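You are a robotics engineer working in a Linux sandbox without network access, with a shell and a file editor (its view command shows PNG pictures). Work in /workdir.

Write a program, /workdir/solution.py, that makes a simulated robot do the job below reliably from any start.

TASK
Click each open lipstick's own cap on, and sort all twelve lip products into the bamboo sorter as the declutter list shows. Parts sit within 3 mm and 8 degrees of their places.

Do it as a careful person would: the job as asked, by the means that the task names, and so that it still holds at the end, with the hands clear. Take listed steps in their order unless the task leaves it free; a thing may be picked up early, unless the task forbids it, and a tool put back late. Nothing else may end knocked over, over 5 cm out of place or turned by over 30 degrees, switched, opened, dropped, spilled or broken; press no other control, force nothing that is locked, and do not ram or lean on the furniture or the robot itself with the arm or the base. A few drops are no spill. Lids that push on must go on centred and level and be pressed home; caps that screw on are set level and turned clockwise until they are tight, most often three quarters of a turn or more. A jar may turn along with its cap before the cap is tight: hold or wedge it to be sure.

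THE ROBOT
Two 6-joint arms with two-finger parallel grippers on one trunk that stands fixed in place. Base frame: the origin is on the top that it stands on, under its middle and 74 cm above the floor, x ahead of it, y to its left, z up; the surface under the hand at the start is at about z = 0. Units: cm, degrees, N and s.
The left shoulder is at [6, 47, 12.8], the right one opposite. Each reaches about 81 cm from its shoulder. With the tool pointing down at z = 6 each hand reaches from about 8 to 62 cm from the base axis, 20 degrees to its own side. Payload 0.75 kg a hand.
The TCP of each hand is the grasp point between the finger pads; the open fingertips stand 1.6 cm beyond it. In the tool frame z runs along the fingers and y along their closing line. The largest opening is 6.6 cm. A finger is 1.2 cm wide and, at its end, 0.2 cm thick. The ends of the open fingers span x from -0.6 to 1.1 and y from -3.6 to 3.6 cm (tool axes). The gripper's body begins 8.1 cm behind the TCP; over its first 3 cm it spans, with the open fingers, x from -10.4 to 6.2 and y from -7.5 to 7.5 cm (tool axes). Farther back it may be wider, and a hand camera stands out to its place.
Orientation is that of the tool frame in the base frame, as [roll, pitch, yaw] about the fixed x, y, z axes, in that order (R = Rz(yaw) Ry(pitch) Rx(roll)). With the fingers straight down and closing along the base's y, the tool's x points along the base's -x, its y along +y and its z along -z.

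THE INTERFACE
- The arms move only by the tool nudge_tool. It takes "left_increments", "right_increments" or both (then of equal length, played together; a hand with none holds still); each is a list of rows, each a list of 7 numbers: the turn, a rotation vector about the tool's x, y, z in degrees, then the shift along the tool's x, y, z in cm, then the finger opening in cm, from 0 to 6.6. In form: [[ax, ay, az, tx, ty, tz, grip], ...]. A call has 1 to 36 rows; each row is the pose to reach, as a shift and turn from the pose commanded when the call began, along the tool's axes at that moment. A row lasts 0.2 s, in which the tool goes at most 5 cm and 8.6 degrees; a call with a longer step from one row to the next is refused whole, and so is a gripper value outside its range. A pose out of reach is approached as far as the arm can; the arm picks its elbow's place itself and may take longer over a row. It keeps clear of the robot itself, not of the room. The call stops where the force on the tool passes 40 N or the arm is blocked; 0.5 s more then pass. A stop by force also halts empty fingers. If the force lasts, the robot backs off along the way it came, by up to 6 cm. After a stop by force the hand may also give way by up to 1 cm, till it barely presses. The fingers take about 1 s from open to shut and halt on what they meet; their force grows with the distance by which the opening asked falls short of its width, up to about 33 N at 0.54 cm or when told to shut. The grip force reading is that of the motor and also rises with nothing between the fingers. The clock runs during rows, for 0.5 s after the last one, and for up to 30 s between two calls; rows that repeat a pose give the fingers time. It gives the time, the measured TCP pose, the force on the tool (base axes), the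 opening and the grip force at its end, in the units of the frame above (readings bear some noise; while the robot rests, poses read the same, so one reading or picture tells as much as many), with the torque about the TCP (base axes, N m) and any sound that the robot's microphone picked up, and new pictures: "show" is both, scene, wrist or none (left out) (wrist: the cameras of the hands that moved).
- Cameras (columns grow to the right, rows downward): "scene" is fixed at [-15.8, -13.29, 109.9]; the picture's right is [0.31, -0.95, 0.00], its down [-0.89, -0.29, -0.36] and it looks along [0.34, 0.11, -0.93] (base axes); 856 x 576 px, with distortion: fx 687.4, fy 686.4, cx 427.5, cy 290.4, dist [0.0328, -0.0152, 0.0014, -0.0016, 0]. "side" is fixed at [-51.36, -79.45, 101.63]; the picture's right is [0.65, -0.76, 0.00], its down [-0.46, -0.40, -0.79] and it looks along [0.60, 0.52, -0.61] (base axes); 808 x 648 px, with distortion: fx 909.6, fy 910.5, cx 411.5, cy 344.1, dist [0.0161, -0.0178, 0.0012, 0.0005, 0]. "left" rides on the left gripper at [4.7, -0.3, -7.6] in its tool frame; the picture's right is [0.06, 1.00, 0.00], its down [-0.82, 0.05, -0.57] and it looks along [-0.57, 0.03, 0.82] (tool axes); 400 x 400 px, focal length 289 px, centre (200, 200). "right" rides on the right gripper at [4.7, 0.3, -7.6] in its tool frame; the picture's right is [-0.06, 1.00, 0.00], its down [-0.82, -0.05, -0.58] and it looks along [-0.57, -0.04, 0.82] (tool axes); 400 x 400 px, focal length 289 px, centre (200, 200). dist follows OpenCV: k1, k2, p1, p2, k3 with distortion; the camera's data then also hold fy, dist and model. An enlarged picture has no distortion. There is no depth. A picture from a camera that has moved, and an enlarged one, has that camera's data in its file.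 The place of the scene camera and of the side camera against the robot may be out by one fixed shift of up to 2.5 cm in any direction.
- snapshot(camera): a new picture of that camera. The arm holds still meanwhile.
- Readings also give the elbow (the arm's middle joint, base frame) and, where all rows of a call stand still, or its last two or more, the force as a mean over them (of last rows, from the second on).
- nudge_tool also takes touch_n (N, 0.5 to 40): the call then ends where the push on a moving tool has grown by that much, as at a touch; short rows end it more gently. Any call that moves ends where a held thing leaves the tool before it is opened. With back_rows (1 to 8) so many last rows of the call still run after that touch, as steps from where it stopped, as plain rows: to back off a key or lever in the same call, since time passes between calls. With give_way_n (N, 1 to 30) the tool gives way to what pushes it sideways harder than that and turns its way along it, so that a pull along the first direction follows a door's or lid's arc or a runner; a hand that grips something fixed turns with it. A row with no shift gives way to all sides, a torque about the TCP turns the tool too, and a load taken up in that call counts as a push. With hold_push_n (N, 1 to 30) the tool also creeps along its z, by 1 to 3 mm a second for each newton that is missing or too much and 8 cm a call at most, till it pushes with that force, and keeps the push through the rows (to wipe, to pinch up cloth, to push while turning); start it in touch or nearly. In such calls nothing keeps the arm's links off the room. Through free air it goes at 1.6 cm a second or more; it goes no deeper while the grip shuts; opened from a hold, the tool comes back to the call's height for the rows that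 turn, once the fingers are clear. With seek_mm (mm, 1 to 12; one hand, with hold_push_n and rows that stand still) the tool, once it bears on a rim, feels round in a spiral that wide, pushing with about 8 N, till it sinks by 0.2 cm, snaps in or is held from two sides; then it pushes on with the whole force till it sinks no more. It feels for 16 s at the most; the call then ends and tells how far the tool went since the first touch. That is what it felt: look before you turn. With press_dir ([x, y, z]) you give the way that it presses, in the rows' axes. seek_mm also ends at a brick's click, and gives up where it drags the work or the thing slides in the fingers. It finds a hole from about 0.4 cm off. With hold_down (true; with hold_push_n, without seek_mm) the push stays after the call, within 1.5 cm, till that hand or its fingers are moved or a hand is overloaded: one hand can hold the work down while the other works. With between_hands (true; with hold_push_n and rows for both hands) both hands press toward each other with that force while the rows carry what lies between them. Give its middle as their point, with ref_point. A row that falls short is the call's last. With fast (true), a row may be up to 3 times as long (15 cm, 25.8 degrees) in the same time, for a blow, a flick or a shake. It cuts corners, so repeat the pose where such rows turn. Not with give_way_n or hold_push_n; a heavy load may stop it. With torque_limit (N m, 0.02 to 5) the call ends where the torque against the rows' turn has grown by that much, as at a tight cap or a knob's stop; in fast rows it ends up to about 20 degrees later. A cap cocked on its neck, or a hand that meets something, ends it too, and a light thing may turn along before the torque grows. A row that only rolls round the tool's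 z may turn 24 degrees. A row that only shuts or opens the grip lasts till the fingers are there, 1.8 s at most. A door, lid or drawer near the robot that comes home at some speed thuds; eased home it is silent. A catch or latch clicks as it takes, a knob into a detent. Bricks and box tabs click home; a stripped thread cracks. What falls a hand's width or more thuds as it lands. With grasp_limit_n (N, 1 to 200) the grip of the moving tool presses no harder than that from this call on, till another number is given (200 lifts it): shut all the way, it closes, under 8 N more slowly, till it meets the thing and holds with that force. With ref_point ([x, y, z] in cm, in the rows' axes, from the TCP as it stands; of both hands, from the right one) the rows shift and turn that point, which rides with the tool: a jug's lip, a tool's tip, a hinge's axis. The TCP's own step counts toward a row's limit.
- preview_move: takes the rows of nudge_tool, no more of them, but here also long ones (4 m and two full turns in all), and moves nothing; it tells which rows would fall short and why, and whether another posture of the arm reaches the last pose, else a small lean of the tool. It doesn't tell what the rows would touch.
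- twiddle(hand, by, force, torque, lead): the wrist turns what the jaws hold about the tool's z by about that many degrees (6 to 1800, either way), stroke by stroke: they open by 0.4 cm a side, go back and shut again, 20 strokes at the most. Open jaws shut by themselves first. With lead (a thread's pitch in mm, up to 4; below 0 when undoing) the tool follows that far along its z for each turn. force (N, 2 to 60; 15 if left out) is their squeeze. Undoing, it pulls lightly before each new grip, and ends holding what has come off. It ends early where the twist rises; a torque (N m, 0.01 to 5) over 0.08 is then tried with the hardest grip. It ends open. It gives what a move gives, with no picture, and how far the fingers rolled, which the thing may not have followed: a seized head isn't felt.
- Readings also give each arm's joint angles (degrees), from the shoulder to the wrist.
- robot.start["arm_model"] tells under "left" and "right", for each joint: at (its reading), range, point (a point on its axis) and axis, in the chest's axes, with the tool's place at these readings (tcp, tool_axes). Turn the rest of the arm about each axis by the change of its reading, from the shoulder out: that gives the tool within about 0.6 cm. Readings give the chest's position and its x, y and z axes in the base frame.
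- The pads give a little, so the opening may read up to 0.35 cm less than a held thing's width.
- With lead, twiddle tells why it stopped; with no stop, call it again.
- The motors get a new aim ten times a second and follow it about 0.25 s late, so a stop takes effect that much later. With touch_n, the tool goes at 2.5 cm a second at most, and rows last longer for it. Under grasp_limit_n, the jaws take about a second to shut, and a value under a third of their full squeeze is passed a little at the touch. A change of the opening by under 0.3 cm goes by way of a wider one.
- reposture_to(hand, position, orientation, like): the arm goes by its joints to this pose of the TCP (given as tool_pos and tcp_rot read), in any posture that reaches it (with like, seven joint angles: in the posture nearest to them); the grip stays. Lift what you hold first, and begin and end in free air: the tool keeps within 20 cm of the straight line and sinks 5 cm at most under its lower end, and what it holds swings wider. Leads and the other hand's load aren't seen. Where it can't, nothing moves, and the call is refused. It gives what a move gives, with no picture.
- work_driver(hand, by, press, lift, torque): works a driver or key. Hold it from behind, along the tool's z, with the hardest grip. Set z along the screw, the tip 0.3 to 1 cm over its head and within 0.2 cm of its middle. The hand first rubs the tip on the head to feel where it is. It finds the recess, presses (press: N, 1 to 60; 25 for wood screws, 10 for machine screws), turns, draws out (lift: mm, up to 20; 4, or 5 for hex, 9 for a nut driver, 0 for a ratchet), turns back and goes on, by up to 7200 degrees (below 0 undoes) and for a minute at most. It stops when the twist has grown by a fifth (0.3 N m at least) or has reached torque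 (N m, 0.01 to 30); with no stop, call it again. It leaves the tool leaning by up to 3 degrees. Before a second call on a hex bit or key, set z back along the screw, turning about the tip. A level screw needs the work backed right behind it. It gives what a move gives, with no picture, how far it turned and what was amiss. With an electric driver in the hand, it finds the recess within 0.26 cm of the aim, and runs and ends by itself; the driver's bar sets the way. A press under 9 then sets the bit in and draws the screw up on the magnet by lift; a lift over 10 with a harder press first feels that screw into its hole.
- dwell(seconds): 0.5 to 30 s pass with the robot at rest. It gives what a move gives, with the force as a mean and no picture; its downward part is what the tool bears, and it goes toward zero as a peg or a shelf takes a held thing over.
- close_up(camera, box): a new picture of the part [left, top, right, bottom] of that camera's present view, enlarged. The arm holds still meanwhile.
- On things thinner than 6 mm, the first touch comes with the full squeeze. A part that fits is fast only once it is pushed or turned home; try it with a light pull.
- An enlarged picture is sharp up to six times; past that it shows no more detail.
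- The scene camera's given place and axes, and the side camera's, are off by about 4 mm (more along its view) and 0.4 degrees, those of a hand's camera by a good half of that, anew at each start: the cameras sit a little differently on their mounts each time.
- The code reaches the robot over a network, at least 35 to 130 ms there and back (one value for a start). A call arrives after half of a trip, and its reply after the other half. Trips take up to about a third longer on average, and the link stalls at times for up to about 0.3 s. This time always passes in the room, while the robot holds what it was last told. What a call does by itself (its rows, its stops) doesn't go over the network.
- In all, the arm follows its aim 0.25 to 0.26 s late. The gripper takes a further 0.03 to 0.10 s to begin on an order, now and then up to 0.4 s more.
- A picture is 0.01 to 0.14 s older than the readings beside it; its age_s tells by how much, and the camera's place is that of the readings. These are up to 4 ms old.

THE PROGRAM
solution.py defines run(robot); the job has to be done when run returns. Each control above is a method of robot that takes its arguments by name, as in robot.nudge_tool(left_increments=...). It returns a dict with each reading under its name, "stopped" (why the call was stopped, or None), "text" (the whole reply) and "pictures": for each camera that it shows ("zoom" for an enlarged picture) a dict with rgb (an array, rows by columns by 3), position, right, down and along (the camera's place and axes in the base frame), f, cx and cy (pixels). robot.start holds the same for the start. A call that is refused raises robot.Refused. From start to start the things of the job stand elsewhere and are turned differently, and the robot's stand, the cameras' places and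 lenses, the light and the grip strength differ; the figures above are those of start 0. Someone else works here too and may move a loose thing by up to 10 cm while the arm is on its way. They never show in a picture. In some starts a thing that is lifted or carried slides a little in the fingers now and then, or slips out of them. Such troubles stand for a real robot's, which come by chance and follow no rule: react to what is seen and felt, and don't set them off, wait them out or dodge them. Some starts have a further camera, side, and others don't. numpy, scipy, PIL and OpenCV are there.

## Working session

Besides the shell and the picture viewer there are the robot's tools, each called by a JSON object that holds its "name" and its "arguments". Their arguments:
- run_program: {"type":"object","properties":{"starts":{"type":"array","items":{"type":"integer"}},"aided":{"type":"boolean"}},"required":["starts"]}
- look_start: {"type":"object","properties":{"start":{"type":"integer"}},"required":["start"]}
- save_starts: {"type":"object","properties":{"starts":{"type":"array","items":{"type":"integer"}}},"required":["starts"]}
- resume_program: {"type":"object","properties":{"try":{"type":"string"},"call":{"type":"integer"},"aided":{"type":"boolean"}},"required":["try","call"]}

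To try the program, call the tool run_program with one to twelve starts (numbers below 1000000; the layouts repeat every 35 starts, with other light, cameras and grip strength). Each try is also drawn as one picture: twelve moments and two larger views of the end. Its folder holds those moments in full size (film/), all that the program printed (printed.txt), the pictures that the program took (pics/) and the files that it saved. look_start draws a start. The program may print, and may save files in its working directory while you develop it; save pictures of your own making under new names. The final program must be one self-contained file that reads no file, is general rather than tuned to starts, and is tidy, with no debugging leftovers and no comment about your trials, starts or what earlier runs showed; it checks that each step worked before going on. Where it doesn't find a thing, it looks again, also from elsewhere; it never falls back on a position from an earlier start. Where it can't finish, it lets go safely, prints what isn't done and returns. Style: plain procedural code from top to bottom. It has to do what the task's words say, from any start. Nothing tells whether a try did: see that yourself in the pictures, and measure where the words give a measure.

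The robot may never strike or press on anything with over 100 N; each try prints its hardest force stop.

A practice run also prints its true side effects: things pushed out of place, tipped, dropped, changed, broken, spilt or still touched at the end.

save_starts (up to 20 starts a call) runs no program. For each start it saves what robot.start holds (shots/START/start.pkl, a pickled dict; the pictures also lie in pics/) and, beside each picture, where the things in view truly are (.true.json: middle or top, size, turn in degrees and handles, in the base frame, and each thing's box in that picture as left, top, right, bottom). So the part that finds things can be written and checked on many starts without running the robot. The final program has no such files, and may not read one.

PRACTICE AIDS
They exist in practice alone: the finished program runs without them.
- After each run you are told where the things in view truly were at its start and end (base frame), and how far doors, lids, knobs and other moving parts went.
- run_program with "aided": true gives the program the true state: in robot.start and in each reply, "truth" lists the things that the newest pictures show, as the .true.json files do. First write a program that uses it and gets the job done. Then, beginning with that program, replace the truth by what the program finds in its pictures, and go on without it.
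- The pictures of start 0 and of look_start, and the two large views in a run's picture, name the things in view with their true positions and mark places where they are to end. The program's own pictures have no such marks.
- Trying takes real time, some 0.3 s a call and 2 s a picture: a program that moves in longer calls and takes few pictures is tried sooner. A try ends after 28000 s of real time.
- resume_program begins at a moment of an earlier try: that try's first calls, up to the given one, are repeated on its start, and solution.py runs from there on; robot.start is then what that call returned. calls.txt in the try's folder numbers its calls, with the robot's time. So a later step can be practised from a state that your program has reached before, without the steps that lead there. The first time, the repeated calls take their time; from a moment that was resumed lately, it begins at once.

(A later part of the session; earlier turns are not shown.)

```bash
cd /workdir; cat src/10_geometry.py src/20_motion.py
```

```text
import functools
import itertools

import cv2
import numpy as np
from scipy.optimize import least_squares
from scipy.spatial.transform import Rotation

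# ---------------------------------------------------------------------------
# Geometry and kinematics
# ---------------------------------------------------------------------------

DEG = np.pi / 180
UP = np.array([0.0, 0.0, 1.0])
CORNERS = np.array(list(itertools.product((-1, 1), repeat=3)))
SIDES = ('left', 'right')
SHOULDER = {'left': np.array([6.0, 47.0, 12.8]), 'right': np.array([6.0, -47.0, 12.8])}
UPPER_ARM, UPPER_ARM_BEND, FOREARM, HAND = np.hypot(6, 30), np.arctan2(6, 30), 30.0, 20.0
FLANGE = np.array([[0, 0, 1], [0, 1, 0], [-1, 0, 0.0]])
OPEN = 6.6
inv = np.linalg.inv
norm = np.linalg.norm

W = {}  # all that is known of the robot and the table during a run


def rx(a):
    return np.array([[1, 0, 0], [0, np.cos(a), -np.sin(a)], [0, np.sin(a), np.cos(a)]])


def ry(a):
    return np.array([[np.cos(a), 0, np.sin(a)], [0, 1, 0], [-np.sin(a), 0, np.cos(a)]])


def rz(a):
    return np.array([[np.cos(a), -np.sin(a), 0], [np.sin(a), np.cos(a), 0], [0, 0, 1]])


def unit(v):
    return v / (norm(v, axis=-1, keepdims=True) + 1e-12)


def wrap(degrees):
    return (degrees + 180) % 360 - 180


def azimuth(v):
    return np.arctan2(v[1], v[0]) / DEG


def pose(turn, place):
    T = np.eye(4)
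    T[:3, :3], T[:3, 3] = turn, place
    return T


def flat(x, y, yaw, z=0.0):
    return pose(rz(yaw * DEG), [x, y, z])


def twist(x):
    """Pose from a rotation vector in degrees and a shift."""
    return pose(cv2.Rodrigues(np.asarray(x[:3], float) * DEG)[0], x[3:6])


def untwist(T):
    return np.r_[Rotation.from_matrix(T[:3, :3]).as_rotvec(degrees=True), T[:3, 3]]


def shifted(T, shift):
    return pose(T[:3, :3], T[:3, 3] + shift)


def carry(T, points):
    return np.asarray(points) @ T[:3, :3].T + T[:3, 3]


def tool_pose(place, heading, tilt):
    """Fingers down, leaning by tilt toward the heading; the hand camera looks that way too."""
    return pose(rz(heading * DEG) @ ry(-tilt * DEG) @ np.diag([-1.0, 1, -1]), place)


def arm_points(side, q):
    """Elbow, wrist and the forearm's axes."""
    upper = rz(q[0]) @ ry(q[1])
    elbow = SHOULDER[side] + upper @ [6, 0, 30]
    fore = upper @ ry(q[2] - np.pi / 2)
    return elbow, elbow + FOREARM * fore[:, 0], fore


def forward(side, q):
    _, wrist, fore = arm_points(side, q)
    turn = fore @ rx(q[3]) @ ry(q[4]) @ rx(q[5])
    return pose(turn @ FLANGE, wrist + HAND * turn[:, 0])


def inverse(side, T):
    """Joint angles, elbow up and wrist unflipped; a stretched arm if T is too far away."""
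    turn = T[:3, :3] @ FLANGE.T
    wrist = T[:3, 3] - HAND * turn[:, 0] - SHOULDER[side]
    waist, radius, span = np.arctan2(wrist[1], wrist[0]), np.hypot(*wrist[:2]), norm(wrist)
    cosine = (span ** 2 + UPPER_ARM ** 2 - FOREARM ** 2) / (2 * span * UPPER_ARM)
    upper = np.arctan2(wrist[2], radius) + np.arccos(min(cosine, 1))
    fore = np.arctan2(wrist[2] - UPPER_ARM * np.sin(upper), radius - UPPER_ARM * np.cos(upper))
    shoulder = np.pi / 2 - upper - UPPER_ARM_BEND
    M = (rz(waist) @ ry(-fore)).T @ turn
    return np.array([waist, shoulder, np.pi / 2 - shoulder - fore, np.arctan2(M[1, 0], -M[2, 0]),
                     np.arccos(np.clip(M[0, 0], -1, 1)), np.arctan2(M[0, 1], M[0, 2])])


def gravity_load(q):
    """The weight's moment about each joint, in units of about its largest value."""
    elbow = (ry(q[1]) @ [6, 0, 30])[0]
    fore = ry(q[1] + q[2] - np.pi / 2)
    rolled = fore @ rx(q[3])
    hand = (rolled @ ry(q[4]))[:, 0]
    moment = np.array([-hand[1], hand[0], 0])
    outer = 1.35 * FOREARM * fore[0, 0] + 8 * hand[0]
    return np.array([0, (2.1 * elbow + outer) / 70, outer / 40, moment @ fore[:, 0], moment @ rolled[:, 1], 0])


def joint_error(q, calibration):
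    """True joint angles less the ones read: zero offsets and bending under weight."""
    return (calibration[:6] + calibration[6:12] * gravity_load(q)) * DEG


def foot_error(side, calibration):
    """How the arm's foot is tilted and shifted against the table."""
    foot = flat(*SHOULDER[side][:2], 0)
    return foot @ twist([*calibration[21:], 0, *calibration[18:21]]) @ inv(foot)


def true_pose(side, read, calibration=None):
    q = inverse(side, read)
    calibration = W['calibration'][side] if calibration is None else calibration
    return foot_error(side, calibration) @ forward(side, q + joint_error(q, calibration)) @ inv(forward(side, q)) @ read


def joints_for(side, T):
    """The joint readings at which the tool truly is at T."""
    q = inverse(side, inv(foot_error(side, W['calibration'][side])) @ T)
    return q - joint_error(q, W['calibration'][side])


# ---------------------------------------------------------------------------
# Moving
# ---------------------------------------------------------------------------

class Setback(Exception):
    """A step did not work out."""


def call(name, **arguments):
    """Calls the robot and keeps the readings of its reply."""
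    reply = remember(getattr(W['robot'], name)(**arguments))
    W['clicks'] += any(sound in str(reply.get('heard')) for sound in ('snap', 'click'))
    return reply


def remember(reply):
    for side in SIDES:
        if side + '_tool_pos' in reply:
            turn = Rotation.from_euler('xyz', reply[side + '_tcp_rot'], degrees=True).as_matrix()
            W['read'][side] = pose(turn, reply[side + '_tool_pos'])
            W['width'][side] = reply[side + '_gripper_width']
    return reply


def tool(side):
    return true_pose(side, W['read'][side])


def joints(side):
    return inverse(side, W['read'][side])


def sag(q):
    """How far the joints hang below their command."""
    return (gravity_load(q) * [0, 0.72, 0, 0.5, 0.5, 0] + [0, 0, 0.05, 0, 0, 0]) * DEG


def friction(q):
    """How far the joints trail behind their command."""
    return np.array([0.17, 0.1 + 0.6 * abs(gravity_load(q)[1]), 0.45, 0.2, 0.3, 0.3]) * DEG


def play(side, aims, step=4.5, hold=1, **options):
    """Commands the tool through these poses, as the arm reads them, and returns the last reply."""
    path, last = [], W['aim'][side]
    for aim in aims:
        change = untwist(inv(last) @ aim)
        count = int(np.ceil(max(norm(change[:3]) / 7.5, norm(change[3:]) / step, 1e-6)))
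        path += [last @ twist(change * (i + 1) / count) for i in range(count)]
        last = aim
    path += [last] * hold
    for first in range(0, len(path), 36):
        part = path[first:first + 36]
        rows = [[*untwist(inv(W['aim'][side]) @ T).tolist(), W['opening'][side]] for T in part]
        reply = call('nudge_tool', **{side + '_increments': rows}, **options)
        W['aim'][side] = part[-1]
        behind = untwist(inv(W['read'][side]) @ part[-1])
        if reply['stopped']:
            W['aim'].update(W['read'])
            raise Setback(reply['stopped'])
        if norm(behind[:3]) > 7 or norm(behind[3:]) > 4.5:
            anchor(side)
            raise Setback(f'the {side} arm did not follow')
    return reply


def anchor(side):
    """Makes the commanded pose known, by ordering the arm to stay where it is."""
    q = joints(side)
    aim = forward(side, q - sag(q))
    angles = Rotation.from_matrix(aim[:3, :3]).as_euler('xyz', degrees=True)
    try:
        call('reposture_to', hand=side, position=aim[:3, 3].tolist(), orientation=angles.tolist())
    except W['robot'].Refused:
        aim = W['read'][side]
    W['aim'][side] = aim


def set_opening(side, opening, **options):
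    W['opening'][side] = float(np.clip(opening, 0, OPEN))
    return play(side, [W['aim'][side]], **options)


def straight(start, end, step=1.5):
    """Poses along a straight line, without the first."""
    change = untwist(inv(start) @ end)
    count = int(np.ceil(max(norm(change[:3]) / 5, norm(change[3:]) / step, 1e-6)))
    return [start @ twist(change * (i + 1) / count) for i in range(count)]


def joint_path(side, stations):
    """Joint readings, one to a row, that lead the tool from where it is through these true poses."""
    path = [joints(side)]
    for T in stations:
        start, change = path[-1], joints_for(side, T) - path[-1]
        count = int(np.ceil(max((np.abs(change) / DEG / [3, 3, 4, 6, 6, 6.5]).max(), 1e-6)))
        path += [start + change * (i + 1) / count for i in range(count)]


def swing(side, stations):
    """Goes through true tool poses, with the command leading by the joints' sag and friction."""
    path = joint_path(side, stations)
    lead = inverse(side, W['aim'][side]) - path[0]
    direction, aims = np.clip((lead + sag(path[0])) / friction(path[0]), -1, 1), []
    for last, q in zip(path, path[1:]):
        direction = np.clip(direction + (q - last) / (0.08 * DEG), -1, 1)
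        aims.append(forward(side, q - sag(q) + friction(q) * direction))
    return play(side, aims)


def lift(side, height):
    swing(side, [within_reach(side, T) for T in straight(tool(side), shifted(tool(side), height * UP), 0.8)])


def offset_from(side, point, goal):
    """From a point that rides on the tool to its goal."""
    return goal - carry(tool(side), point)


def sink(side, point, goal, depth):
    """One step down, which also leans back toward the goal if the point has drifted."""
    aside = offset_from(side, point, goal) * [1, 1, 0]
    shift = unit(aside) * np.clip(0.7 * (norm(aside) - 0.08), 0, 0.15) - depth * UP
    return play(side, [shifted(W['aim'][side], shift)], step=0.6, hold=0)


def close_in(side, point, goal, tolerance):
    """Brings a point that rides on the tool to the goal. Tells whether it got within about the tolerance.

    The joints stick when they reverse. So every try backs off and comes in from above along the same
    line, without turning the tool, which leaves them all ready to go on straight down.
    """
    q = joints(side)
    downward = np.where(inverse(side, shifted(W['read'][side], -UP)) >= q, 1, -1)
    downward[0] = 1
    run_up = arm_points(side, q - downward * (2 * friction(q) + 0.35 * DEG))[1] - arm_points(side, q)[1]
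    for attempt in range(7):
        offset = offset_from(side, point, goal)
        if attempt and norm(offset[:2]) < tolerance * (1 + 0.15 * (attempt - 1)) and abs(offset[2]) < 0.25:
            return True
        aim = shifted(W['aim'][side], offset * (1 if norm(offset) > 0.2 else 0.7))
        play(side, [shifted(aim, share * run_up) for share in (1, 0.9, 0.45, 0.17, 0.05, 0)], hold=0)
    return norm(offset_from(side, point, goal)[:2]) < 0.25
```

```bash
cd /workdir; cat src/60_planning.py
```

```text
# ---------------------------------------------------------------------------
# Planning: where the hands fit and what the arms reach
# ---------------------------------------------------------------------------

GRIP = np.array([0.35, 0.0, 1.0])  # the tool's point that is set on a thing's axis
GRIP_DEPTH = {'open slim': 5.0, 'open wide': 1.9, 'slim cap': 0.9, 'wide cap': 0.9,  # below the thing's top
              'slim': 1.8, 'wide': 1.5, 'pot': 0.45, 'gloss': 0.2}
FINGER = np.array([[1.6, -0.3, 0.95, 0, 0.3], [-1, -1.3, 1.45, 0.25, 1.35],  # z, then the limits in x and outward
                   [-4.5, -3, 2.8, 0.6, 2.8], [-7.2, -3, 2.8, 0.6, 2.8]])
TILTS = {0: 0, 12: 0.3, 22: 1.0, 30: 2.0, 37: 3.5, -12: 1.0, -24: 3.0}  # and what each costs
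STANDING_UP_TILTS = {62: 0, 56: 0.5, 68: 0.5}
LYING_TILTS = {90: 0, -90: 0, 102: 0.5, -78: 0.5, 78: 1.0, -102: 1.0, 114: 2.0, -66: 2.0}
STOPOVER_COST = 4.5
SORTING_ORDER = ('gloss', 'pot', 'wide', 'slim')
PATIENCE = 6  # setbacks with one thing
TRAVEL_HEIGHT = 11.0
ARM_FOOT = (10.0, 7.6)  # radius and height
LONGEST_SPAN = 59.2  # from shoulder to wrist


def shell(low, high, step):
    """Points on the faces of a box."""
    axes = [np.linspace(a, b, 2 + int((b - a) / step)) for a, b in zip(low, high)]
    grid = np.stack(np.meshgrid(*axes), -1).reshape(-1, 3)
    return grid[((grid == low) | (grid == high)).any(1)]


HAND_BODY = np.vstack([shell((-2.2, -7.8, -10), (2.2, 7.8, -7.2), 1.5), shell((3.3, -1.4, -9.3), (6.4, 1.4, -6.6), 1.5),
                       shell((-12.3, -2.5, -13.7), (-6, 2.5, -9), 2), shell((-4, -4, -23), (4, 4, -10), 3)])


def finger_section(z, opening):
    x0, x1, y0, y1 = (np.interp(-z, -FINGER[:, 0], FINGER[:, i]) for i in range(1, 5))
    return [(x, opening / 2 + y, z) for x in np.linspace(x0, x1, 4) for y in (y0, y1)]


@functools.cache
def hand_points(opening):
    """Points on the gripper, in the tool's frame."""
    finger = np.vstack([finger_section(z, opening) for z in np.arange(1.6, -7.2, -0.7)])
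    return np.vstack([finger, finger * [1, -1, 1], HAND_BODY])


def loaded_hand(side):
    """Points on the gripper and on what it holds."""
    points, held = hand_points(round(W['width'][side], 1)), W['held'][side]
    return np.vstack([points, bounds(held['shape'], held['in_hand'])]) if held else points


def segment_distance(points, a, b):
    along = np.clip((points - a) @ (b - a) / ((b - a) @ (b - a)), 0, 1)
    return norm(points - a - along[:, None] * (b - a), axis=1)


def room_to_furniture(side, T, points):
    """The least distance from the arm, and from these points on its hand at T, to walls, list, pole and robot."""
    q = joints_for(side, T)
    elbow, wrist, _ = arm_points(side, inverse(side, T))
    where = np.vstack([carry(T, points), np.linspace(elbow, wrist, 6)])
    walls = (TABLE[0] + TABLE[1] - carry(inv(W['table']), where)[:, :2]).min(1)
    board = box_distance(carry(inv(W['list'] @ SHEET), where) - [14.85, 0, -0.3], [15.2, 21.3, 0.5])
    gaps = np.min([walls, board, segment_distance(where, np.zeros(3), np.array([-18, 0, 45])) - 5.5], 0)
    x, y, z = (carry(forward(side, q), points) - SHOULDER[side] * [1, 1, 0]).T  # the robot keeps clear of itself as it reads
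    return min(gaps[:-6].min(), gaps[-6:].min() - 4.5, overshoot(np.hypot(x, y) - ARM_FOOT[0], z - ARM_FOOT[1]).min(),
               segment_distance(where[:-6], SHOULDER[side], elbow).min() - 4)


def room_to_things(points, spared=()):
    """The least distance from points to the things on the table."""
    least, points = 9.0, points[points[:, 2] < TRAVEL_HEIGHT + 1]
    for thing in W['things']:
        if thing['pose'] is not None and all(thing['name'] != other['name'] for other in spared):
            near = points[(np.abs(points - middle(thing['shape'], thing['pose'])) < 6.5).all(1)]
            if len(near):
                least = min(least, distance(thing['shape'], carry(inv(thing['pose']), near)).min())
    return least


def room_to_ground(points):
    """The least distance from points to the table and the fixtures that lie on it."""
    gaps, points = [points[:, 2].min()], points[points[:, 2] < max(6, points[:, 2].min() + 1)]
    for name, top in (('sorter', SORTER_TOP), ('rack', RACK_TOP)):
        gaps.append(box_distance(carry(inv(W[name]), points), [*FOOTPRINT[name], top]).min())
    x, y, z = np.abs(carry(inv(W['tray']), points)).T
    rim = np.maximum(x - FOOTPRINT['tray'][0], y - FOOTPRINT['tray'][1])
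    gaps += [overshoot(np.abs(rim + 0.3) - 0.45, z - TRAY_RIM).min(), overshoot(rim, z - TRAY_FLOOR).min()]
    gaps += [overshoot(norm(points[:, :2] - SHOULDER[side][:2], axis=1) - 11, z - 1).min() for side in SIDES]
    return min(gaps)


def strain(side, T):
    """How awkward a tool pose is for the arm; infinite if it is out of reach."""
    wrist = T[:3, 3] - HAND * T[:3, 2] - SHOULDER[side]
    span, reach = norm(wrist), norm(wrist[:2])
    if span > LONGEST_SPAN or reach < 12:
        return np.inf
    waist, shoulder, elbow, roll, pitch, spin = inverse(side, T) / DEG - W['calibration'][side][:6]
    if not (abs(waist) < 120 and -95 < shoulder < 64 and 8 < elbow < 170 and abs(roll) < 105 and 20 < pitch < 121 and abs(spin) < 165):
        return np.inf
    return norm([max(0, span - 50) / 8, max(0, 20 - reach) / 8, roll / 70, spin / 140, T[2, 1] / 0.13]) ** 2


def within_reach(side, T):
    """T, drawn toward the shoulder if it is too far from it."""
    wrist = T[:3, 3] - HAND * T[:3, 2] - SHOULDER[side]
    excess = norm(wrist[:2]) - np.sqrt((LONGEST_SPAN - 0.3) ** 2 - wrist[2] ** 2)
    return shifted(T, -unit(wrist * [1, 1, 0]) * max(0, excess))


def raised(side, T, height):
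    """T, lifted till the hand and its load are that far above the table."""
    return within_reach(side, shifted(T, UP * max(0, height - carry(T, loaded_hand(side))[:, 2].min())))


def tucked(side, bearing, reach, height=23):
    return tool_pose(SHOULDER[side] * [1, 1, 0] + rz(bearing * DEG) @ [reach, 0, height], bearing, 0)


def parked(side):
    """Where the arm hides next to nothing from the scene camera."""
    return tucked(side, 0 if side == 'left' else -15, 27, 33)


def drawn_back(T, height):
    """T, raised by that much, and moved back so that the hand's camera still sees what was between the fingers."""
    lean = max(0, -T[2, 0])
    return shifted(T, height * (UP - unit(T[:3, 2] * [1, 1, 0]) * lean))


def route_room(side, stations):
    """The least clearance on the way through these poses; zero if it leaves the arm's reach."""
    least, points = 9.0, loaded_hand(side)
    for q in joint_path(side, stations)[1::2]:
        T = true_pose(side, forward(side, q))
        least = min(least, room_to_furniture(side, T, points[::2]))
    return least


def travel(side, goal):
    """Goes up, over the things, and down to the goal."""
    now = tool(side)
    bearings = [azimuth(T[:3, 3] - HAND * T[:3, 2] - SHOULDER[side]) for T in (now, goal)]
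    up, over = raised(side, now, TRAVEL_HEIGHT), raised(side, shifted(goal, 1.5 * UP), TRAVEL_HEIGHT)
    rise, fall = ([within_reach(side, T) for T in line] for line in (straight(now, up), straight(over, goal)))
    inward = [shifted(T, rz(bearing * DEG) @ [-7, 0, 3]) for T, bearing in zip((up, over), bearings)]
    detours = ([], [tucked(side, np.mean(bearings), 36)], inward, [tucked(side, bearing, 34) for bearing in bearings],
               [inward[0], *(tucked(side, bearing, 32) for bearing in bearings), inward[1]])
    best, most = None, -np.inf
    for detour in detours:
        room = route_room(side, [up, *detour, over]) if all(strain(side, T) < np.inf for T in detour) else -np.inf
        if room > most + 0.3 or best is None:
            best, most = detour, room
        if most > 1.8:
            break
    swing(side, [*rise, up, *best, over, over, *fall])


def park(side):
    if norm(tool(side)[:3, 3] - parked(side)[:3, 3]) > 3:
        travel(side, parked(side))


def holds(thing, goal):
    """The ways to hold a thing on its way to the goal, each as its cost and the tool's pose in the thing's frame."""
    shape, standing, options = thing['shape'], upright(thing['pose']), []
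    tilts = TILTS if standing else STANDING_UP_TILTS if upright(goal) else LYING_TILTS
    if shape == 'gloss':
        shifts = {(-0.8, 0): 0, (-2, 0): 1.2, (1, 0): 1.5, (-0.8, 0.25): 2.0, (2.2, 0): 3.0, (-3.3, 0): 4.0, (3.3, 0): 4.5}
    elif standing:
        shifts = {(0, 0): 0, (0.4, 0): 2.5}
    else:
        shifts = {(0, 0): 0} if upright(goal) else {(0, 0): 0.5, (0, -1.2): 0, (0, -2.4): 0.5}
    for tilt, (across, up) in itertools.product(tilts, shifts):
        point = np.array([across, 0, HEIGHT[shape] - GRIP_DEPTH[shape] + up])
        if standing:
            point[2] += 0.6 * (np.cos(tilt * DEG) + abs(np.sin(tilt * DEG)) - 1)  # the fingertips stay as low
        else:
            point[0] = np.sign(tilt) * min(0, radius(shape) - 1.0)
        options.append((tilts[tilt] + shifts[across, up] + (1.5 if tilt < 0 and standing and 'cap' in shape else 0),
                        tool_pose(point, 0, tilt) @ pose(np.eye(3), -GRIP)))
    return sorted(options, key=lambda option: option[0])


def spun(shape, T, hold):
    """The tool poses with this hold on a thing at T; they differ by turns that leave the thing looking the same."""
    spins = (0, 180) if shape == 'gloss' or not upright(T) else range(0, 360, 12)
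    return [T @ flat(0, 0, spin) @ hold for spin in spins]


def grasps(shape, T, hold):
    """The tool poses for taking a thing at T. A gloss can be taken with the hand leaning aside; the fingers square it."""
    pivot = pose(np.eye(3), carry(hold, GRIP))
    return [grasp for lean in ((0, 18, -18) if shape == 'gloss' else (0,))
            for grasp in spun(shape, T, pivot @ pose(rx(lean * DEG), 0) @ inv(pivot) @ hold)]


def approach_opening(shape):
    return round(2 * radius(shape) + 1.2, 1)


def crowding(side, T, opening, spared):
    """The cost of the hand's being at T and above it, from how near it comes to anything; infinite if it does not fit."""
    points = carry(T, hand_points(opening))
    if points[:, 2].min() < 0:
        return np.inf
    room = min(room_to_things(points, spared) - 0.25, room_to_ground(points[points[:, 2] > points[:, 2].min() + 0.7]) - 0.25)
    if room < 0 or room_to_ground(points) < 0:
        return np.inf
    for higher in (T, within_reach(side, shifted(T, 8 * UP)), within_reach(side, drawn_back(T, 8))):
        room = min(room, room_to_furniture(side, higher, hand_points(opening)) - 0.7)
    return np.inf if room < 0 else 4 * max(0, 1 - room / 1.2) ** 2


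def best_pose(side, poses, opening, spared, headroom, budget=np.inf):
    """The cheapest of these tool poses, as (cost, pose). The arm must reach the headroom above it too."""
    best = (np.inf, None)
    for cost, i in sorted((strain(side, T), i) for i, T in enumerate(poses)):
        if cost >= min(best[0], budget):
            break
        cost = max(cost, strain(side, shifted(poses[i], headroom * UP)))
        if cost < min(best[0], budget):
            best = cheapest(best, (cost + crowding(side, poses[i], opening, spared), poses[i]))
    return best


def cheapest(*options):
    return min(options, key=lambda option: option[0])


def best_release(side, thing, hold, goal, spared, budget=np.inf):
    """The best tool pose for letting go at the goal, as (cost, pose). A thing that has slid may be let go a little higher."""
    poses = [shifted(T, 0.3 * UP * (thing['pose'] is None)) for T in spun(thing['shape'], goal, hold)]
    return best_pose(side, poses, approach_opening(thing['shape']) - 0.3, (thing, *spared), 5, budget)


def plan_move(thing, goal, spared=()):
    """The best way to take a thing to the goal with one arm, as (cost, side, hold, tool pose for taking it)."""
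    shape, best, side = thing['shape'], (np.inf, None, None, None), holder(thing)
    if thing['pose'] is None:
        return best_release(side, thing, inv(thing['in_hand']), goal, spared)[0], side, None, None
    for (cost, hold), side in itertools.product(holds(thing, goal), SIDES):
        cost += 1.5 * sum(side == tried[0] and np.allclose(hold, tried[1]) for tried in thing['tried'])
        if cost < best[0]:
            cost += best_release(side, thing, hold, goal, spared, best[0] - cost)[0]
        if cost < best[0]:
            more, start = best_pose(side, grasps(shape, thing['pose'], hold), approach_opening(shape), (thing,), 3, best[0] - cost)
            best = cheapest(best, (cost + more, side, hold, start))
    return best


def holder(thing):
    return next((side for side in SIDES if W['held'][side] and W['held'][side]['name'] == thing['name']), None)


def lying(thing):
    """Whether a thing lies, or is held as it was picked up lying."""
    return abs(thing['in_hand'][2, 2]) < 0.7 if thing['pose'] is None else not upright(thing['pose'])


def free_spots(thing, near, size):
    """Places on the bare table with room for a thing of that radius; roomy ones and those near the given point first."""
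    spots = np.stack(np.meshgrid(np.arange(8, 56, 1.5), np.arange(-44, 45, 1.5), 0), -1).reshape(-1, 3)
    gaps = [norm(spots, axis=1) - 7] + [norm(spots[:, :2] - SHOULDER[side][:2], axis=1) - 16 for side in SIDES]
    gaps += [box_distance(carry(inv(W[name]), spots), [*half, 9]) for name, half in FOOTPRINT.items()]
    gaps.append(box_distance(carry(inv(W['list']), spots) - [15, 0, 0], [20, 23, 9]))
    gaps += [distance(other['shape'], carry(inv(other['pose']), spots + UP)) - 1 for other in W['things']
             if other['name'] != thing['name'] and other['pose'] is not None]
    room = np.min(gaps, 0) - size
    costs, chosen = norm(spots[:, :2] - near, axis=1) + 5 * np.maximum(0, 3.5 - room), []
    for spot in spots[room > 1.2][np.argsort(costs[room > 1.2])]:
        if len(chosen) < 8 and all(norm(spot - other) > 5 for other in chosen):
            chosen.append(spot)
    return chosen


def standing_places(thing):
    """Where a thing can be stood for a while, within the reach of both arms if possible."""
    near = np.array([W['sorter'][0, 3] - 13, 0])
    if thing['shape'] == 'gloss':
        return [flat(x, y, yaw) for x, y, _ in free_spots(thing, near, GLOSS[0] - 0.5)[:4] for yaw in (90, 30, -30)]
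    places = [flat(x, y, 0) for x, y, _ in free_spots(thing, near, radius(thing['shape']))]
    if thing['shape'] in ('slim', 'open slim') and not lying(thing):
        return [T for T in seats('slim')[1:] if room_to_things(carry(T, [2 * UP])) > 0.3][:4] + places
    return places


def lying_places(thing):
    """Where a thing can be laid so that it points away from a shoulder, for that arm to stand it up."""
    half = HEIGHT[thing['shape']] / 2
    level = pose(ry(90 * DEG), [-half, 0, radius(thing['shape'])])
    return [flat(x, y, azimuth(np.array([x, y]) - SHOULDER[side][:2]) + turn) @ level
            for turn in (0, 35, -35) for x, y, _ in free_spots(thing, np.array([W['sorter'][0, 3] - 13, 0]), half - 0.5)[:5]
            for side in SIDES if 30 < norm([x, y] - SHOULDER[side][:2]) < 50]


def best_stopover(thing, places, onward, budget=np.inf):
    """The best place to put a thing down, as (cost, place). onward tells the further cost for the thing once there."""
    best = (budget, None)
    for rank, place in enumerate(places):
        cost = STOPOVER_COST + 0.15 * rank + (2 if 'slim' in thing['shape'] and not sunk(place) else 0)
        if cost < best[0]:
            cost += plan_move(thing, place)[0]
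        if cost < best[0]:
            cost += onward(dict(thing, pose=place))
        best = cheapest(best, (cost, place))
    return best if best[1] is not None else (np.inf, None)


def plan_aside(thing):
    return best_stopover(thing, standing_places(thing), lambda _: 0)


def plan_standing_up(thing):
    """Where to put a lying thing next, as (cost, place): on its foot if an arm can do so, or else turned round."""
    best = plan_aside(thing)
    return cheapest(best, best_stopover(thing, lying_places(thing), lambda turned: plan_aside(turned)[0], best[0] - STOPOVER_COST))


def plan_route(thing, goal, spared=()):
    """Where to put a thing next on its way to the goal, as (cost, place). The place is the goal if it can go right there."""
    best = (plan_move(thing, goal, spared)[0] + (3 * thing['fumbles'] if holder(thing) else 0), goal)
    return cheapest(best, best_stopover(thing, standing_places(thing), lambda moved: plan_move(moved, goal, spared)[0], best[0]))


def known(thing):
    return thing['pose'] is not None or holder(thing) is not None


def lipstick_of(cap):
    return next(thing for thing in W['things'] if thing.get('cap') is cap)


def cap_seat(lipstick):
    """Where the cap is when it is on."""
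    return lipstick['pose'] @ flat(0, 0, 0, CAP_SEAT[lipstick['shape']])


def is_sorted(thing):
    goal = hollow(thing['kind'], thing['section'])
    return (thing['shape'] == thing['kind'] and thing['pose'] is not None and sunk(thing['pose'])
            and norm(thing['pose'][:3, 3] - goal[:3, 3]) < 0.6)


def plan_step(thing):
    """What to do with a thing next, as (cost, place, the lipstick that it is to go on there)."""
    if lying(thing):
        return *plan_standing_up(thing), None
    if thing['shape'] == thing['kind']:
        return *plan_route(thing, hollow(thing['kind'], thing['section'])), None
    lipstick = lipstick_of(thing) if 'cap' in thing['shape'] else None
    if lipstick is None or lipstick['pose'] is None or lying(lipstick):
        return np.inf, None, None
    seat = cap_seat(lipstick)
    cost, place = plan_route(thing, seat, (lipstick,))
    return cost, place, lipstick if place is seat else None


def choose_among(things):
    """The first easy step for one of these things, or else the easiest, as (cost, place, lipstick, thing)."""
    best = (np.inf, None, None, None)
    for thing in things:
        cost, place, lipstick = plan_step(thing)
        best = cheapest(best, (cost + 2 * thing['setbacks'], place, lipstick, thing))
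        if best[0] < 7:
            break
    return best


def choose_clearing(stuck):
    """A step that moves something away from a thing that no hand gets at."""
    def gap(other):
        return min(norm(other['pose'][:2, 3] - thing['pose'][:2, 3]) for thing in stuck)

    loose = [other for other in W['things'] if other['pose'] is not None and not (other['cleared'] or is_sorted(other))]
    for other in sorted(loose, key=gap) if stuck else ():
        cost, place = plan_aside(other) if gap(other) < 13 and not lying(other) else (np.inf, None)
        if cost < np.inf:
            other['cleared'] = True
            return cost, place, None, other
    return np.inf, None, None, None


def choose_step():
    """The next step, as (place, lipstick, thing): first what is in hand, then all caps, then the sorting."""
    for thing in filter(None, W['held'].values()):
        cost, place, lipstick = plan_step(thing)
        return (place, lipstick, thing) if cost < np.inf and thing['setbacks'] < PATIENCE else (plan_aside(thing)[1], None, thing)
    pending = [thing for thing in W['things'] if known(thing) and not is_sorted(thing) and thing['setbacks'] < PATIENCE]
    uncapped = [thing for thing in pending if thing['shape'] != thing['kind']]
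    products = [thing for kind in SORTING_ORDER for thing in pending if thing['shape'] == kind]
    for things in (uncapped, products):
        best = choose_among(things)
        if best[0] == np.inf:
            best = choose_clearing(things)
        if best[0] < np.inf:
            return best[1:]
    return None, None, None
```

```bash
cd /workdir; cat src/70_handling.py
```

```text
# ---------------------------------------------------------------------------
# Taking, setting down and capping
# ---------------------------------------------------------------------------

GRIP_FORCE = 22
VARIATIONS = ((0, 0), (0, 0), (0.2, 0), (-0.2, 0), (0, 0.18), (0, -0.18), (0.35, 0), (-0.35, 0))


def trace(*words):
    pass


def look_at(camera, points=None):
    """A picture, round these points if there are any. The list is masked if it is in the way, and so is a hand's load."""
    view = hand_view(camera, points) if camera in SIDES else scene_view(points)
    held = W['held'].get(camera)
    if held:
        hide(view, casing(held['shape'], view['tool'] @ held['in_hand'], 0.08))
    if camera not in SIDES and behind_list(view['pose'][:3, 3], np.mean(points, 0)):
        hide(view, carry(W['list'] @ SHEET, CORNERS * [15.1, 21.2, 0] + [14.85, 0, 0]))
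    return view


def casing(shape, T, margin):
    """Points round a thing whose hull just covers it."""
    if shape == 'gloss':
        return bounds(shape, T, margin)
    return carry(T, np.vstack([circle([0, 0, z], radius(shape) + margin, 16)[:, :3] for z in (-margin, HEIGHT[shape] + margin)]))


def locate(side, thing, span):
    """Finds a thing anew with the hand's camera, within span of where it should be.

    Its colour or a clear outline must prove it; with a narrow span, just after it was seen or held, a fainter one will do.
    """
    view = look_at(side, bounds(thing['shape'], thing['pose'], span + 0.8))
    score, share, T = refit(view, thing, thing['pose'], span)
    trace('locate', thing, view, T, score, share)
    mistaken = span > 1 and rather_lipstick(view, thing, T)
    if mistaken:
        lipstick_of(thing)['pose'] = T
    if mistaken or not (score > FAINT and share > 0.4 or share > (0.52 if span < 1 else 0.7)):
        forget(thing)
        raise Setback(f"{thing['name']} is not where it was")
    thing['pose'] = righted(view, thing['shape'], T)
    if thing['pose'] is not T:
        raise Setback(f"{thing['name']} lies the other way round")


def forget(thing):
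    thing['refuted'].append(thing['pose'][:3, 3])
    thing['pose'] = None


def fit_held(view, thing, widely):
    """The held thing's pose in the picture, near where it was or anywhere between the fingers, and the share on edges."""
    frame = view['tool'] @ pose(np.eye(3), GRIP)
    before = inv(frame) @ view['tool'] @ thing['in_hand']
    starts = [frame @ twist([0, angle, 0, shift, 0, 0]) @ before
              for angle, shift in ((0, 0), (-2.5, 0), (2.5, 0), (0, -0.15), (0, 0.15), (-2, -0.13), (2, 0.13))]
    if widely:
        steps, found = np.arange(-1.8, 1.9, 0.15), []
        shifts = np.stack(np.meshgrid(steps, 0, steps), -1).reshape(-1, 3) @ frame[:3, :3].T
        for angle in (0, -7, 7, -14, 14, -22, 22, -32, 32, -45, 45):
            swung = frame @ twist([0, angle, 0, 0, 0, 0]) @ before
            scores = likeness(view, thing, swung, shifts)
            found.append((scores.max() + (angle == 0), shifted(swung, shifts[scores.argmax()])))
        starts[1:] = [start for _, start in sorted(found, key=lambda item: -item[0])[:6]]
    fits = [fit_shape(view, thing['shape'], start, frame, [0.7, 3, 0.7, 0.2, 0.06, 0.2], 0.15) for start in starts]

    def merit(fit):
        T, share, count = fit
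        change = untwist(inv(frame) @ T @ inv(before))
        explained = (share - 0.3) * min(1.2, count / (fits[0][2] + 1))
        return (likeness(view, thing, T)[0] + snugness(view, thing, T) + 1.5 * explained
                - 0.005 * norm(change[:3]) - 0.02 * min(norm(change[:3]), 3) - 0.1 * norm(change[3:]))

    return max(fits, key=merit)[:2]


def sight_held(side):
    """Finds how the thing sits in the fingers, and returns the picture. It may have slid or swung in them."""
    thing = W['held'][side]
    if not gripping(side):
        raise Setback(f"{thing['name']} is not in the fingers")
    for margin, enough in ((0.7, 0.64), (2.5, 1.1), (0.7, 0.4)):
        view = hand_view(side, bounds(thing['shape'], tool(side) @ thing['in_hand'], margin))
        prepare_search(view)
        T, share = fit_held(view, thing, margin > 1)
        trace('held', thing, view, T, likeness(view, thing, T)[0], share)
        if share > enough or margin > 1:
            thing['in_hand'] = inv(view['tool']) @ T
        if share > enough:
            return view
    raise Setback(f"{thing['name']} cannot be made out in the fingers")


def nearest_pose(side, poses):
    return max(poses, key=lambda T: np.trace(T[:3, :3].T @ tool(side)[:3, :3]))


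def take(side, thing, hold, start):
    """Picks a thing up with the planned hold, and lifts it clear."""
    shape, opening = thing['shape'], approach_opening(thing['shape'])
    W['opening'][side] = opening
    travel(side, within_reach(side, drawn_back(start, TRAVEL_HEIGHT + 1 - start[2, 3])))
    above = GRIP_DEPTH[shape] + 1.5 if upright(thing['pose']) else 2.6
    locate(side, thing, 1.4)
    goal = nearest_pose(side, grasps(shape, thing['pose'], hold))
    if crowding(side, goal, opening - 0.2, (thing,)) == np.inf:
        raise Setback(f"the hand does not fit round {thing['name']} as planned")
    swing(side, [within_reach(side, T) for T in straight(tool(side), shifted(goal, (above + 0.5) * UP))])
    locate(side, thing, 0.5)
    target = carry(nearest_pose(side, grasps(shape, thing['pose'], hold)), GRIP)
    if not close_in(side, GRIP, target + above * UP, 0.12):
        raise Setback(f"the {side} hand does not get to {thing['name']}")
    for _ in range(2):
        if offset_from(side, GRIP, target)[2] < -0.15:
            sink(side, GRIP, target, -offset_from(side, GRIP, target)[2])
    trace('grip', offset_from(side, GRIP, target), untwist(inv(goal) @ tool(side))[:3])
    if norm(offset_from(side, GRIP, target)) > 0.45:
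        raise Setback(f"the {side} hand does not get down to {thing['name']}")
    set_opening(side, 0, grasp_limit_n=GRIP_FORCE)
    trace('width', W['width'][side])
    in_hand = inv(tool(side)) @ thing['pose']
    if not -0.45 < W['width'][side] - gripped_width(shape, in_hand) < 0.3:
        set_opening(side, opening)
        raise Setback(f"the fingers did not close on {thing['name']}")
    if shape == 'gloss':  # the fingers square it
        in_hand = in_hand @ pose(np.eye(3), GLOSS * UP) @ pose(rx(np.arctan(in_hand[1, 2] / in_hand[1, 1])), 0) @ pose(np.eye(3), -GLOSS * UP)
    in_hand[1, 3] -= carry(in_hand, carry(inv(in_hand), GRIP) * [shape == 'gloss', 0, 1])[1]  # the fingers centre it
    thing.update(in_hand=in_hand, pose=None, refuted=[], fumbles=0, misses=0)
    W['held'][side] = thing
    lift(side, 3.0)
    view = sight_held(side)
    T = view['tool'] @ thing['in_hand']
    turned = righted(view, shape, T)
    if turned is not T:
        thing['in_hand'] = inv(view['tool']) @ turned
        raise Setback(f"{thing['name']} is held by its other end")


def gripped_width(shape, in_hand):
    if shape == 'gloss':
        return 2 * radius(shape)
    heights, radii, _ = zip(*PROFILES[shape])
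    return 2 * np.interp(carry(inv(in_hand), GRIP)[2] - 0.6, heights, radii)


def gripping(side):
    return W['width'][side] > 0.6


def carry_over(side, goal, height, spared=(), ahead=0.0):
    """Brings the held thing, turned as it is to be, to that height over its goal, or so far ahead of there."""
    thing = W['held'][side]
    for attempt in range(5):
        turn = correction(thing['shape'], tool(side) @ thing['in_hand'], goal)
        if attempt == 0 or norm(turn) > 5:
            cost, T = best_release(side, thing, inv(thing['in_hand']), goal, spared)
            if cost == np.inf:
                raise Setback(f"{thing['name']} cannot be brought to its place as it is held")
            offset = height * UP - ahead * unit(T[:3, 0] * [1, 1, 0])
            travel(side, within_reach(side, shifted(T, offset)))
        elif norm(turn * ([0.6, 0.6, 2.2] if thing['shape'] == 'gloss' else 1)) < 1.5 or attempt > 2:
            return
        else:
            T = pose(twist([*turn, 0, 0, 0])[:3, :3] @ (tool(side) @ thing['in_hand'])[:3, :3], goal[:3, 3] + offset)
            T = within_reach(side, T @ inv(thing['in_hand']))
            top = within_reach(side, shifted(T, 1.5 * UP))
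            swing(side, [*straight(tool(side), top), top, *straight(top, T, 0.7)])
        sight_held(side)
        trace('askew', correction(thing['shape'], tool(side) @ thing['in_hand'], goal))
    raise Setback(f"{thing['name']} keeps swinging in the fingers")


def correction(shape, now, goal):
    """The turn, as a rotation vector in degrees, that a thing lacks to sit as at its goal."""
    if shape == 'gloss':
        return min((untwist(goal @ flat(0, 0, spin) @ inv(now))[:3] for spin in (0, 180)), key=norm)
    return np.cross(now[:3, 2], goal[:3, 2]) / DEG


def sight_hollow(side, goal, rise):
    """The goal in the sorter or rack as this arm sees it from here, given how much higher the arm has felt its rim."""
    name = 'sorter' if ground(goal[:3, 3]) == SORTER_TOP else 'rack'
    mouth = goal[:3, 3] * [1, 1, 0] + ground(goal[:3, 3]) * UP
    view = look_at(side, mouth + CORNERS * [6, 6, 0])
    for thing in W['things']:
        if thing['pose'] is not None and norm(thing['pose'][:3, 3] - mouth) < 20:
            hide(view, casing(thing['shape'], thing['pose'], 0.15))
    outline = placed(pose(np.eye(3), -mouth) @ W[name], FIXTURES[name][0](0.15))
    outline = outline[norm(outline[:, :3], axis=1) < 11]
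    start = pose(np.eye(3), mouth + rise * UP)
    x, share, count, _ = fit_edges(view, lambda x: drawn(view, placed(start @ twist(x), outline)), [0.1, 0.1, 0.5, 0.3, 0.3, 0.05],
                                   np.geomspace(0.4 * view['scale'], 2.5, 6))
    trace('hollow', view, placed(start @ twist(x), outline), x, share, count)
    if share < 0.4 or count < 40:
        raise Setback(f'the {name} is not where it was')
    return varied(side, start @ twist(x) @ shifted(goal, -mouth))


def varied(side, goal):
    """The goal, moved a little another way after each miss with the held thing; first along the line of sight."""
    along, across = VARIATIONS[W['held'][side]['misses'] % len(VARIATIONS)]
    return shifted(goal, rz(azimuth(tool(side)[:3, 0]) * DEG) @ [along, across, 0])


def askew(side, goal):
    """By how many degrees the held thing is turned against its goal."""
    thing = W['held'][side]
    return norm(correction(thing['shape'], tool(side) @ thing['in_hand'], goal))


def line_up(side, goal, height, tolerance):
    """Brings the foot of the held thing to that height over the goal. Tells whether it is there, and has not slid meanwhile."""
    thing, point = W['held'][side], goal[:3, 3] + height * UP
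    for _ in range(4):
        foot = thing['in_hand'][:3, 3]
        arrived = close_in(side, foot, point, tolerance)
        sight_held(side)
        trace('lined up', offset_from(side, thing['in_hand'][:3, 3], point), askew(side, goal))
        if askew(side, goal) > 4.5:
            break
        if arrived and norm((tool(side)[:3, :3] @ (thing['in_hand'][:3, 3] - foot)) * [1, 1, 0.25]) < tolerance:
            return True
    return False


def foot_offset(side, goal):
    return offset_from(side, W['held'][side]['in_hand'][:3, 3], goal[:3, 3])


def push_down(side, goal, beyond, firmness):
    """Sinks the held thing to a little beyond the goal, till it clicks or strays, or till the command leads it by firmness.

    Gives the height that is left.
    """
    lead, clicks, height = 0.0, W['clicks'], -foot_offset(side, goal)[2]
    while height + beyond > 0.07 and lead < firmness and W['clicks'] == clicks:
        depth = min(0.5, max(height + 0.03, 0.25))
        sink(side, W['held'][side]['in_hand'][:3, 3], goal[:3, 3], depth)
        before, height = height, -foot_offset(side, goal)[2]
        lead = max(0.0, lead + 0.85 * depth - (before - height))
        trace('push', foot_offset(side, goal), lead)
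        if lead > 0.15 and norm(foot_offset(side, goal)[:2]) > 0.5:
            break
    return height


def let_go(side, T):
    """Opens the fingers, notes the thing at T, and draws the hand up off it."""
    thing, W['held'][side] = W['held'][side], None
    thing['pose'] = T
    set_opening(side, approach_opening(thing['shape']) - 0.3)
    clear = drawn_back(tool(side), min(GRIP_DEPTH[thing['shape']], 2.5) + 2.2)
    swing(side, [within_reach(side, T) for T in straight(tool(side), clear, 0.8)])


def set_down(side, goal):
    """Puts the held thing on the table or into a hollow, and checks that it stays there."""
    thing, top, rise = W['held'][side], ground(goal[:3, 3]), 0.0
    depth = max(0, top - goal[2, 3])
    for _ in range(5):
        carry_over(side, goal, depth + 2.0)
        aim = sight_hollow(side, goal, rise) if sunk(goal) else goal
        if not line_up(side, aim, depth + 0.6, 0.08 if sunk(goal) else 0.3):
            continue
        if sunk(goal):
            aim = sight_hollow(side, goal, rise)
            if norm(foot_offset(side, aim)[:2]) > 0.13 and not line_up(side, aim, depth + 0.6, 0.08):
                continue
        height = push_down(side, aim, -0.1, 0.45) if sunk(goal) else push_down(side, aim, 0.15, 0.3)
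        sight_held(side)
        trace('down', foot_offset(side, aim), askew(side, aim))
        height = (height - foot_offset(side, aim)[2]) / 2
        if height < max(0.45 * depth, 0.3 if sunk(goal) else 0.6) and askew(side, aim) < (7 if sunk(goal) else 4):
            let_go(side, aim if sunk(goal) else shifted(aim, -foot_offset(side, aim) * [1, 1, 0]))
            return locate(side, thing, 0.5 if sunk(goal) else 0.9)
        thing['misses'] += 1
        if 0.75 * depth < height < depth + 0.5:  # it stands on the rim
            rise = aim[2, 3] + height - top
        lift(side, max(1.0, depth + 1.5 - height))
        sight_held(side)
    raise Setback(f"{thing['name']} does not go into its place")


def click_on(side, lipstick):
    """Puts the held cap over its lipstick and presses it home."""
    cap, length = lipstick['cap'], HEIGHT[lipstick['shape']] - CAP_SEAT[lipstick['shape']]
    for _ in range(4):
        ahead = max(0, 12 * cap['in_hand'][0, 2])  # a cap held leaning toward the camera hides what is right under it
        carry_over(side, cap_seat(lipstick), length + 2.2, (lipstick,), ahead)
        locate(side, lipstick, 1.2)
        if not line_up(side, varied(side, cap_seat(lipstick)), length + 0.6, 0.07):
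            continue
        if ahead < 1:
            locate(side, lipstick, 0.3)
        seat, clicks = varied(side, cap_seat(lipstick)), W['clicks']
        if norm(foot_offset(side, seat)[:2]) > 0.12 and not line_up(side, seat, length + 0.6, 0.07):
            continue
        height = push_down(side, seat, 0.5, 0.7)
        if W['clicks'] > clicks and height < 0.8:
            push_down(side, seat, 0.1, 0.1)
            lipstick.update(pose=shifted(lipstick['pose'], -foot_offset(side, seat) * [0.5, 0.5, 0]), shape=lipstick['kind'])
            W['things'] = [thing for thing in W['things'] if thing is not cap]
            let_go(side, None)
            return locate(side, lipstick, 0.5)
        cap['misses'] += 1
        lift(side, length + 2.0 - height)
        sight_held(side)
    raise Setback(f"{cap['name']} does not click on")


def put_away(side):
    """Lowers whatever the hand holds onto a free part of the table till it touches, and lets go."""
    thing = W['held'][side]
    foot = inv(thing['in_hand'])
    releases = (best_release(side, thing, foot, place, ()) for place in standing_places(thing) + lying_places(thing))
    T = next((T for cost, T in releases if cost < np.inf and not sunk(T @ thing['in_hand'])), None)
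    if T is None:
        spot = free_spots(thing, tucked(side, 0, 25)[:2, 3], 4.0)[0]
        T = tool_pose(spot + 2 * UP, azimuth(spot - SHOULDER[side]), 0)
    travel(side, within_reach(side, shifted(T, 4 * UP)))
    push_down(side, T @ thing['in_hand'], 0.0, 0.3)
    let_go(side, None)


def do_step(place, lipstick, thing):
    """Takes a thing, unless it is in hand already, and brings it to its place or onto its lipstick."""
    if place is None:
        return put_away(holder(thing))
    plan = plan_move(thing, place, (lipstick,) if lipstick else ())
    trace('plan', thing, *plan, place)
    _, side, hold, start = plan
    try:
        park(SIDES[side == 'left'])
        if hold is not None:
            take(side, thing, hold, start)
        if lipstick:
            click_on(side, lipstick)
        else:
            set_down(side, place)
    except Setback:
        thing['setbacks'] += 1
        thing['fumbles'] += 1
        thing['tried'] += [] if hold is None else [(side, hold)]
        raise
```

```bash
cd /workdir; cat src/80_job.py
```

```text
# ---------------------------------------------------------------------------
# The job
# ---------------------------------------------------------------------------

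CALIBRATION_VIEWS = ((-3, 14, 18, 80, 5), (-6, 11, 15, 35, 0), (1, 10, 15, 125, -5),  # place over the sorter, heading, tilt
                     (-2, 17, 14, 85, 25), (5, 24, 16, 105, 10), (-9, 13, 20, 10, 0), (-9, -2, 14, 60, 15))
RACK_VIEWS = ((10, (-4, 0, 17)), (-70, (-1, 4, 17)))
SEARCH_VIEWS = ((10, 24), (45, 24), (85, 24), (85, 40), (50, 42), (15, 42))  # bearing and reach from a shoulder


def begin(robot):
    pictures = robot.start['pictures']
    W.update(robot=robot, read={}, width={}, things=[], clicks=0, table_colours={}, opening=dict.fromkeys(SIDES, OPEN),
             held=dict.fromkeys(SIDES), sightings={side: [] for side in SIDES},
             calibration={side: np.zeros(len(CALIBRATION_SPREAD)) for side in SIDES})
    remember(robot.start)
    W['aim'] = dict(W['read'])
    W['mount'] = {side: inv(W['read'][side]) @ given_pose(pictures[side]) for side in SIDES}
    W['scene_pose'] = given_pose(pictures['scene'])
    W['lens'] = {camera: {'f': picture['f'], 'centre': np.array([picture['cx'], picture['cy']]),
                          'size': np.array(picture['rgb'].shape[1::-1])} for camera, picture in pictures.items()}


def table_view():
    return scene_view([[x, y, z] for x in (-4, 66) for y in (-60, 60) for z in (0, 7)], 16)


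def find_fixtures():
    """Finds the sorter, the rack, the tray, the list and the scene camera's true place. Returns a detailed picture."""
    view = scene_view()
    view['pose'], W['sorter'] = place_scene_camera(view, search_fixture(view, 'sorter')[0])
    W['scene_pose'] = view['pose']
    for name in ('rack', 'tray', 'list'):
        W[name] = search_fixture(view, name)[0]
    view = table_view()
    view['pose'], W['sorter'] = place_scene_camera(view, W['sorter'])
    W['scene_pose'], W['table'] = view['pose'], W['sorter']
    check_fixtures(view)
    note_colour_cast(view)
    return view


def check_fixtures(view):
    for name in FIXTURES:
        T, share = fit_fixture(view, name, W[name], 6)
        if share < 0.5:
            T, share = max((T, share + 0.1), search_fixture(view, name), key=lambda fit: fit[1])
        trace('fixture', name, share, T[:2, 3])
        if share < 0.35:
            raise Setback(f'the {name} cannot be seen')
        W[name] = T


def calibrate_arm(side):
    """Looks at the sorter and the rack from several postures, to learn where hand and camera truly are."""
    sign, found = 1 if side == 'left' else -1, 0
    views = [('sorter', tool_pose(carry(W['sorter'], [u, sign * v, z]), -sign * heading, tilt))
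             for u, v, z, heading, tilt in CALIBRATION_VIEWS]
    if side == 'left':
        views += [('rack', tool_pose(W['rack'][:3, 3] + shift, heading, 0)) for heading, shift in RACK_VIEWS]
    W['opening'][side] = 4.0
    for name, T in views:
        if strain(side, T) == np.inf or crowding(side, T, 4.0, ()) > 0:
            continue
        travel(side, T)
        view = hand_view(side)
        if found < 2:
            sight_fingers(view)
            view['pose'] = tool(side) @ camera_on_tool(side)
        found += sight_fixture(view, name, 4 if found else 11)
        note_colour_cast(dict(view, pose=tool(side) @ camera_on_tool(side)))
    trace('calibration', side, found, W['calibration'][side])
    park(side)
    if found < 3:
        raise Setback(f'the {side} hand does not see the sorter')


def missing():
    return [thing for thing in W['things'] if not known(thing)]


def search_with_hands():
    """Looks for missing things with the hands' cameras, from above all parts of the table."""
    for side, (bearing, reach) in itertools.product(SIDES, SEARCH_VIEWS):
        bearing *= -1 if side == 'left' else 1
        T = tool_pose(tucked(side, bearing, reach, 21)[:3, 3], bearing, -12)
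        if missing() and strain(side, T) < np.inf and crowding(side, T, OPEN, ()) < np.inf:
            park(SIDES[side == 'left'])
            W['opening'][side] = 0 if W['held'][side] else OPEN
            travel(side, T)
            find_things(look_at(side), missing())
            trace('found', side, bearing, reach)


def survey():
    """Checks that everything is where it is thought to be, and finds what is not."""
    for side in SIDES:
        park(side)
    view = table_view()
    check_fixtures(view)
    prepare_search(view)
    nearby = np.array([[x, y, 0] for x in (-0.2, 0, 0.2) for y in (-0.2, 0, 0.2)])
    for thing in W['things']:
        if thing['pose'] is not None:
            thing['score'] = likeness(view, thing, thing['pose'], nearby).max()
            if thing['score'] < 0.8 * FAINT:
                thing['pose'] = None
    trace('checked', view)
    if missing():
        find_things(view, missing())
        trace('found', 'scene')
        search_with_hands()


def regroup():
    """After a setback: makes sure of what each hand holds."""
    for side in SIDES:
        anchor(side)
        if W['held'][side] and not gripping(side):
            W['held'][side] = None
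        if W['held'][side]:
            lift(side, max(0.5, TRAVEL_HEIGHT - carry(tool(side), loaded_hand(side))[:, 2].min()))
            try:
                sight_held(side)
            except Setback:
                put_away(side)
        else:
            set_opening(side, max(W['opening'][side], W['width'][side] + 0.6))


def set_up():
    """Gets the arms out of view, finds the fixtures and the things, and calibrates the arms. Tells whether that worked."""
    for attempt in range(3):
        try:
            for side in SIDES:
                anchor(side)
                swing(side, [shifted(parked(side), -3 * attempt * UP)])
            view = find_fixtures()
            read_list(view)
            find_things(view, W['things'])
            trace('found', 'scene')
            for side in SIDES:
                calibrate_arm(side)
            return True
        except (Setback, W['robot'].Refused) as setback:
            print('Setback:', setback)
    return False


def work():
    """Takes step after step, till a fresh look at the table shows nothing more that can be done."""
    upset, surveyed = bool(missing()), False
    for _ in range(60):
        try:
            if upset:
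                regroup()
                survey()
                upset, surveyed = False, True
            trace('step')
            place, lipstick, thing = choose_step()
            if thing:
                surveyed = False
                do_step(place, lipstick, thing)
            elif surveyed:
                return
            else:
                upset = True
        except (Setback, W['robot'].Refused) as setback:
            print('Setback:', setback)
            trace('setback', setback)
            upset = True


def finish():
    """Lets go of anything still held, draws both hands back and tells what is not done."""
    for side in SIDES:
        try:
            if W['held'][side]:
                put_away(side)
            park(side)
        except (Setback, W['robot'].Refused) as setback:
            print(f'The {side} hand is not clear:', setback)
    undone = [thing for thing in W['things'] if 'cap' not in thing['shape'] and not is_sorted(thing)]
    for thing in undone:
        print('Not done:', thing['name'], 'is not', 'sorted' if thing['shape'] == thing['kind'] else 'capped and not sorted')
    if not undone:
        print('All six caps are on and all twelve products are in the sorter.')


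def run(robot):
    begin(robot)
    if not set_up():
        print('Not done: nothing is capped or sorted, because the table could not be made out.')
        return
    work()
    finish()
```

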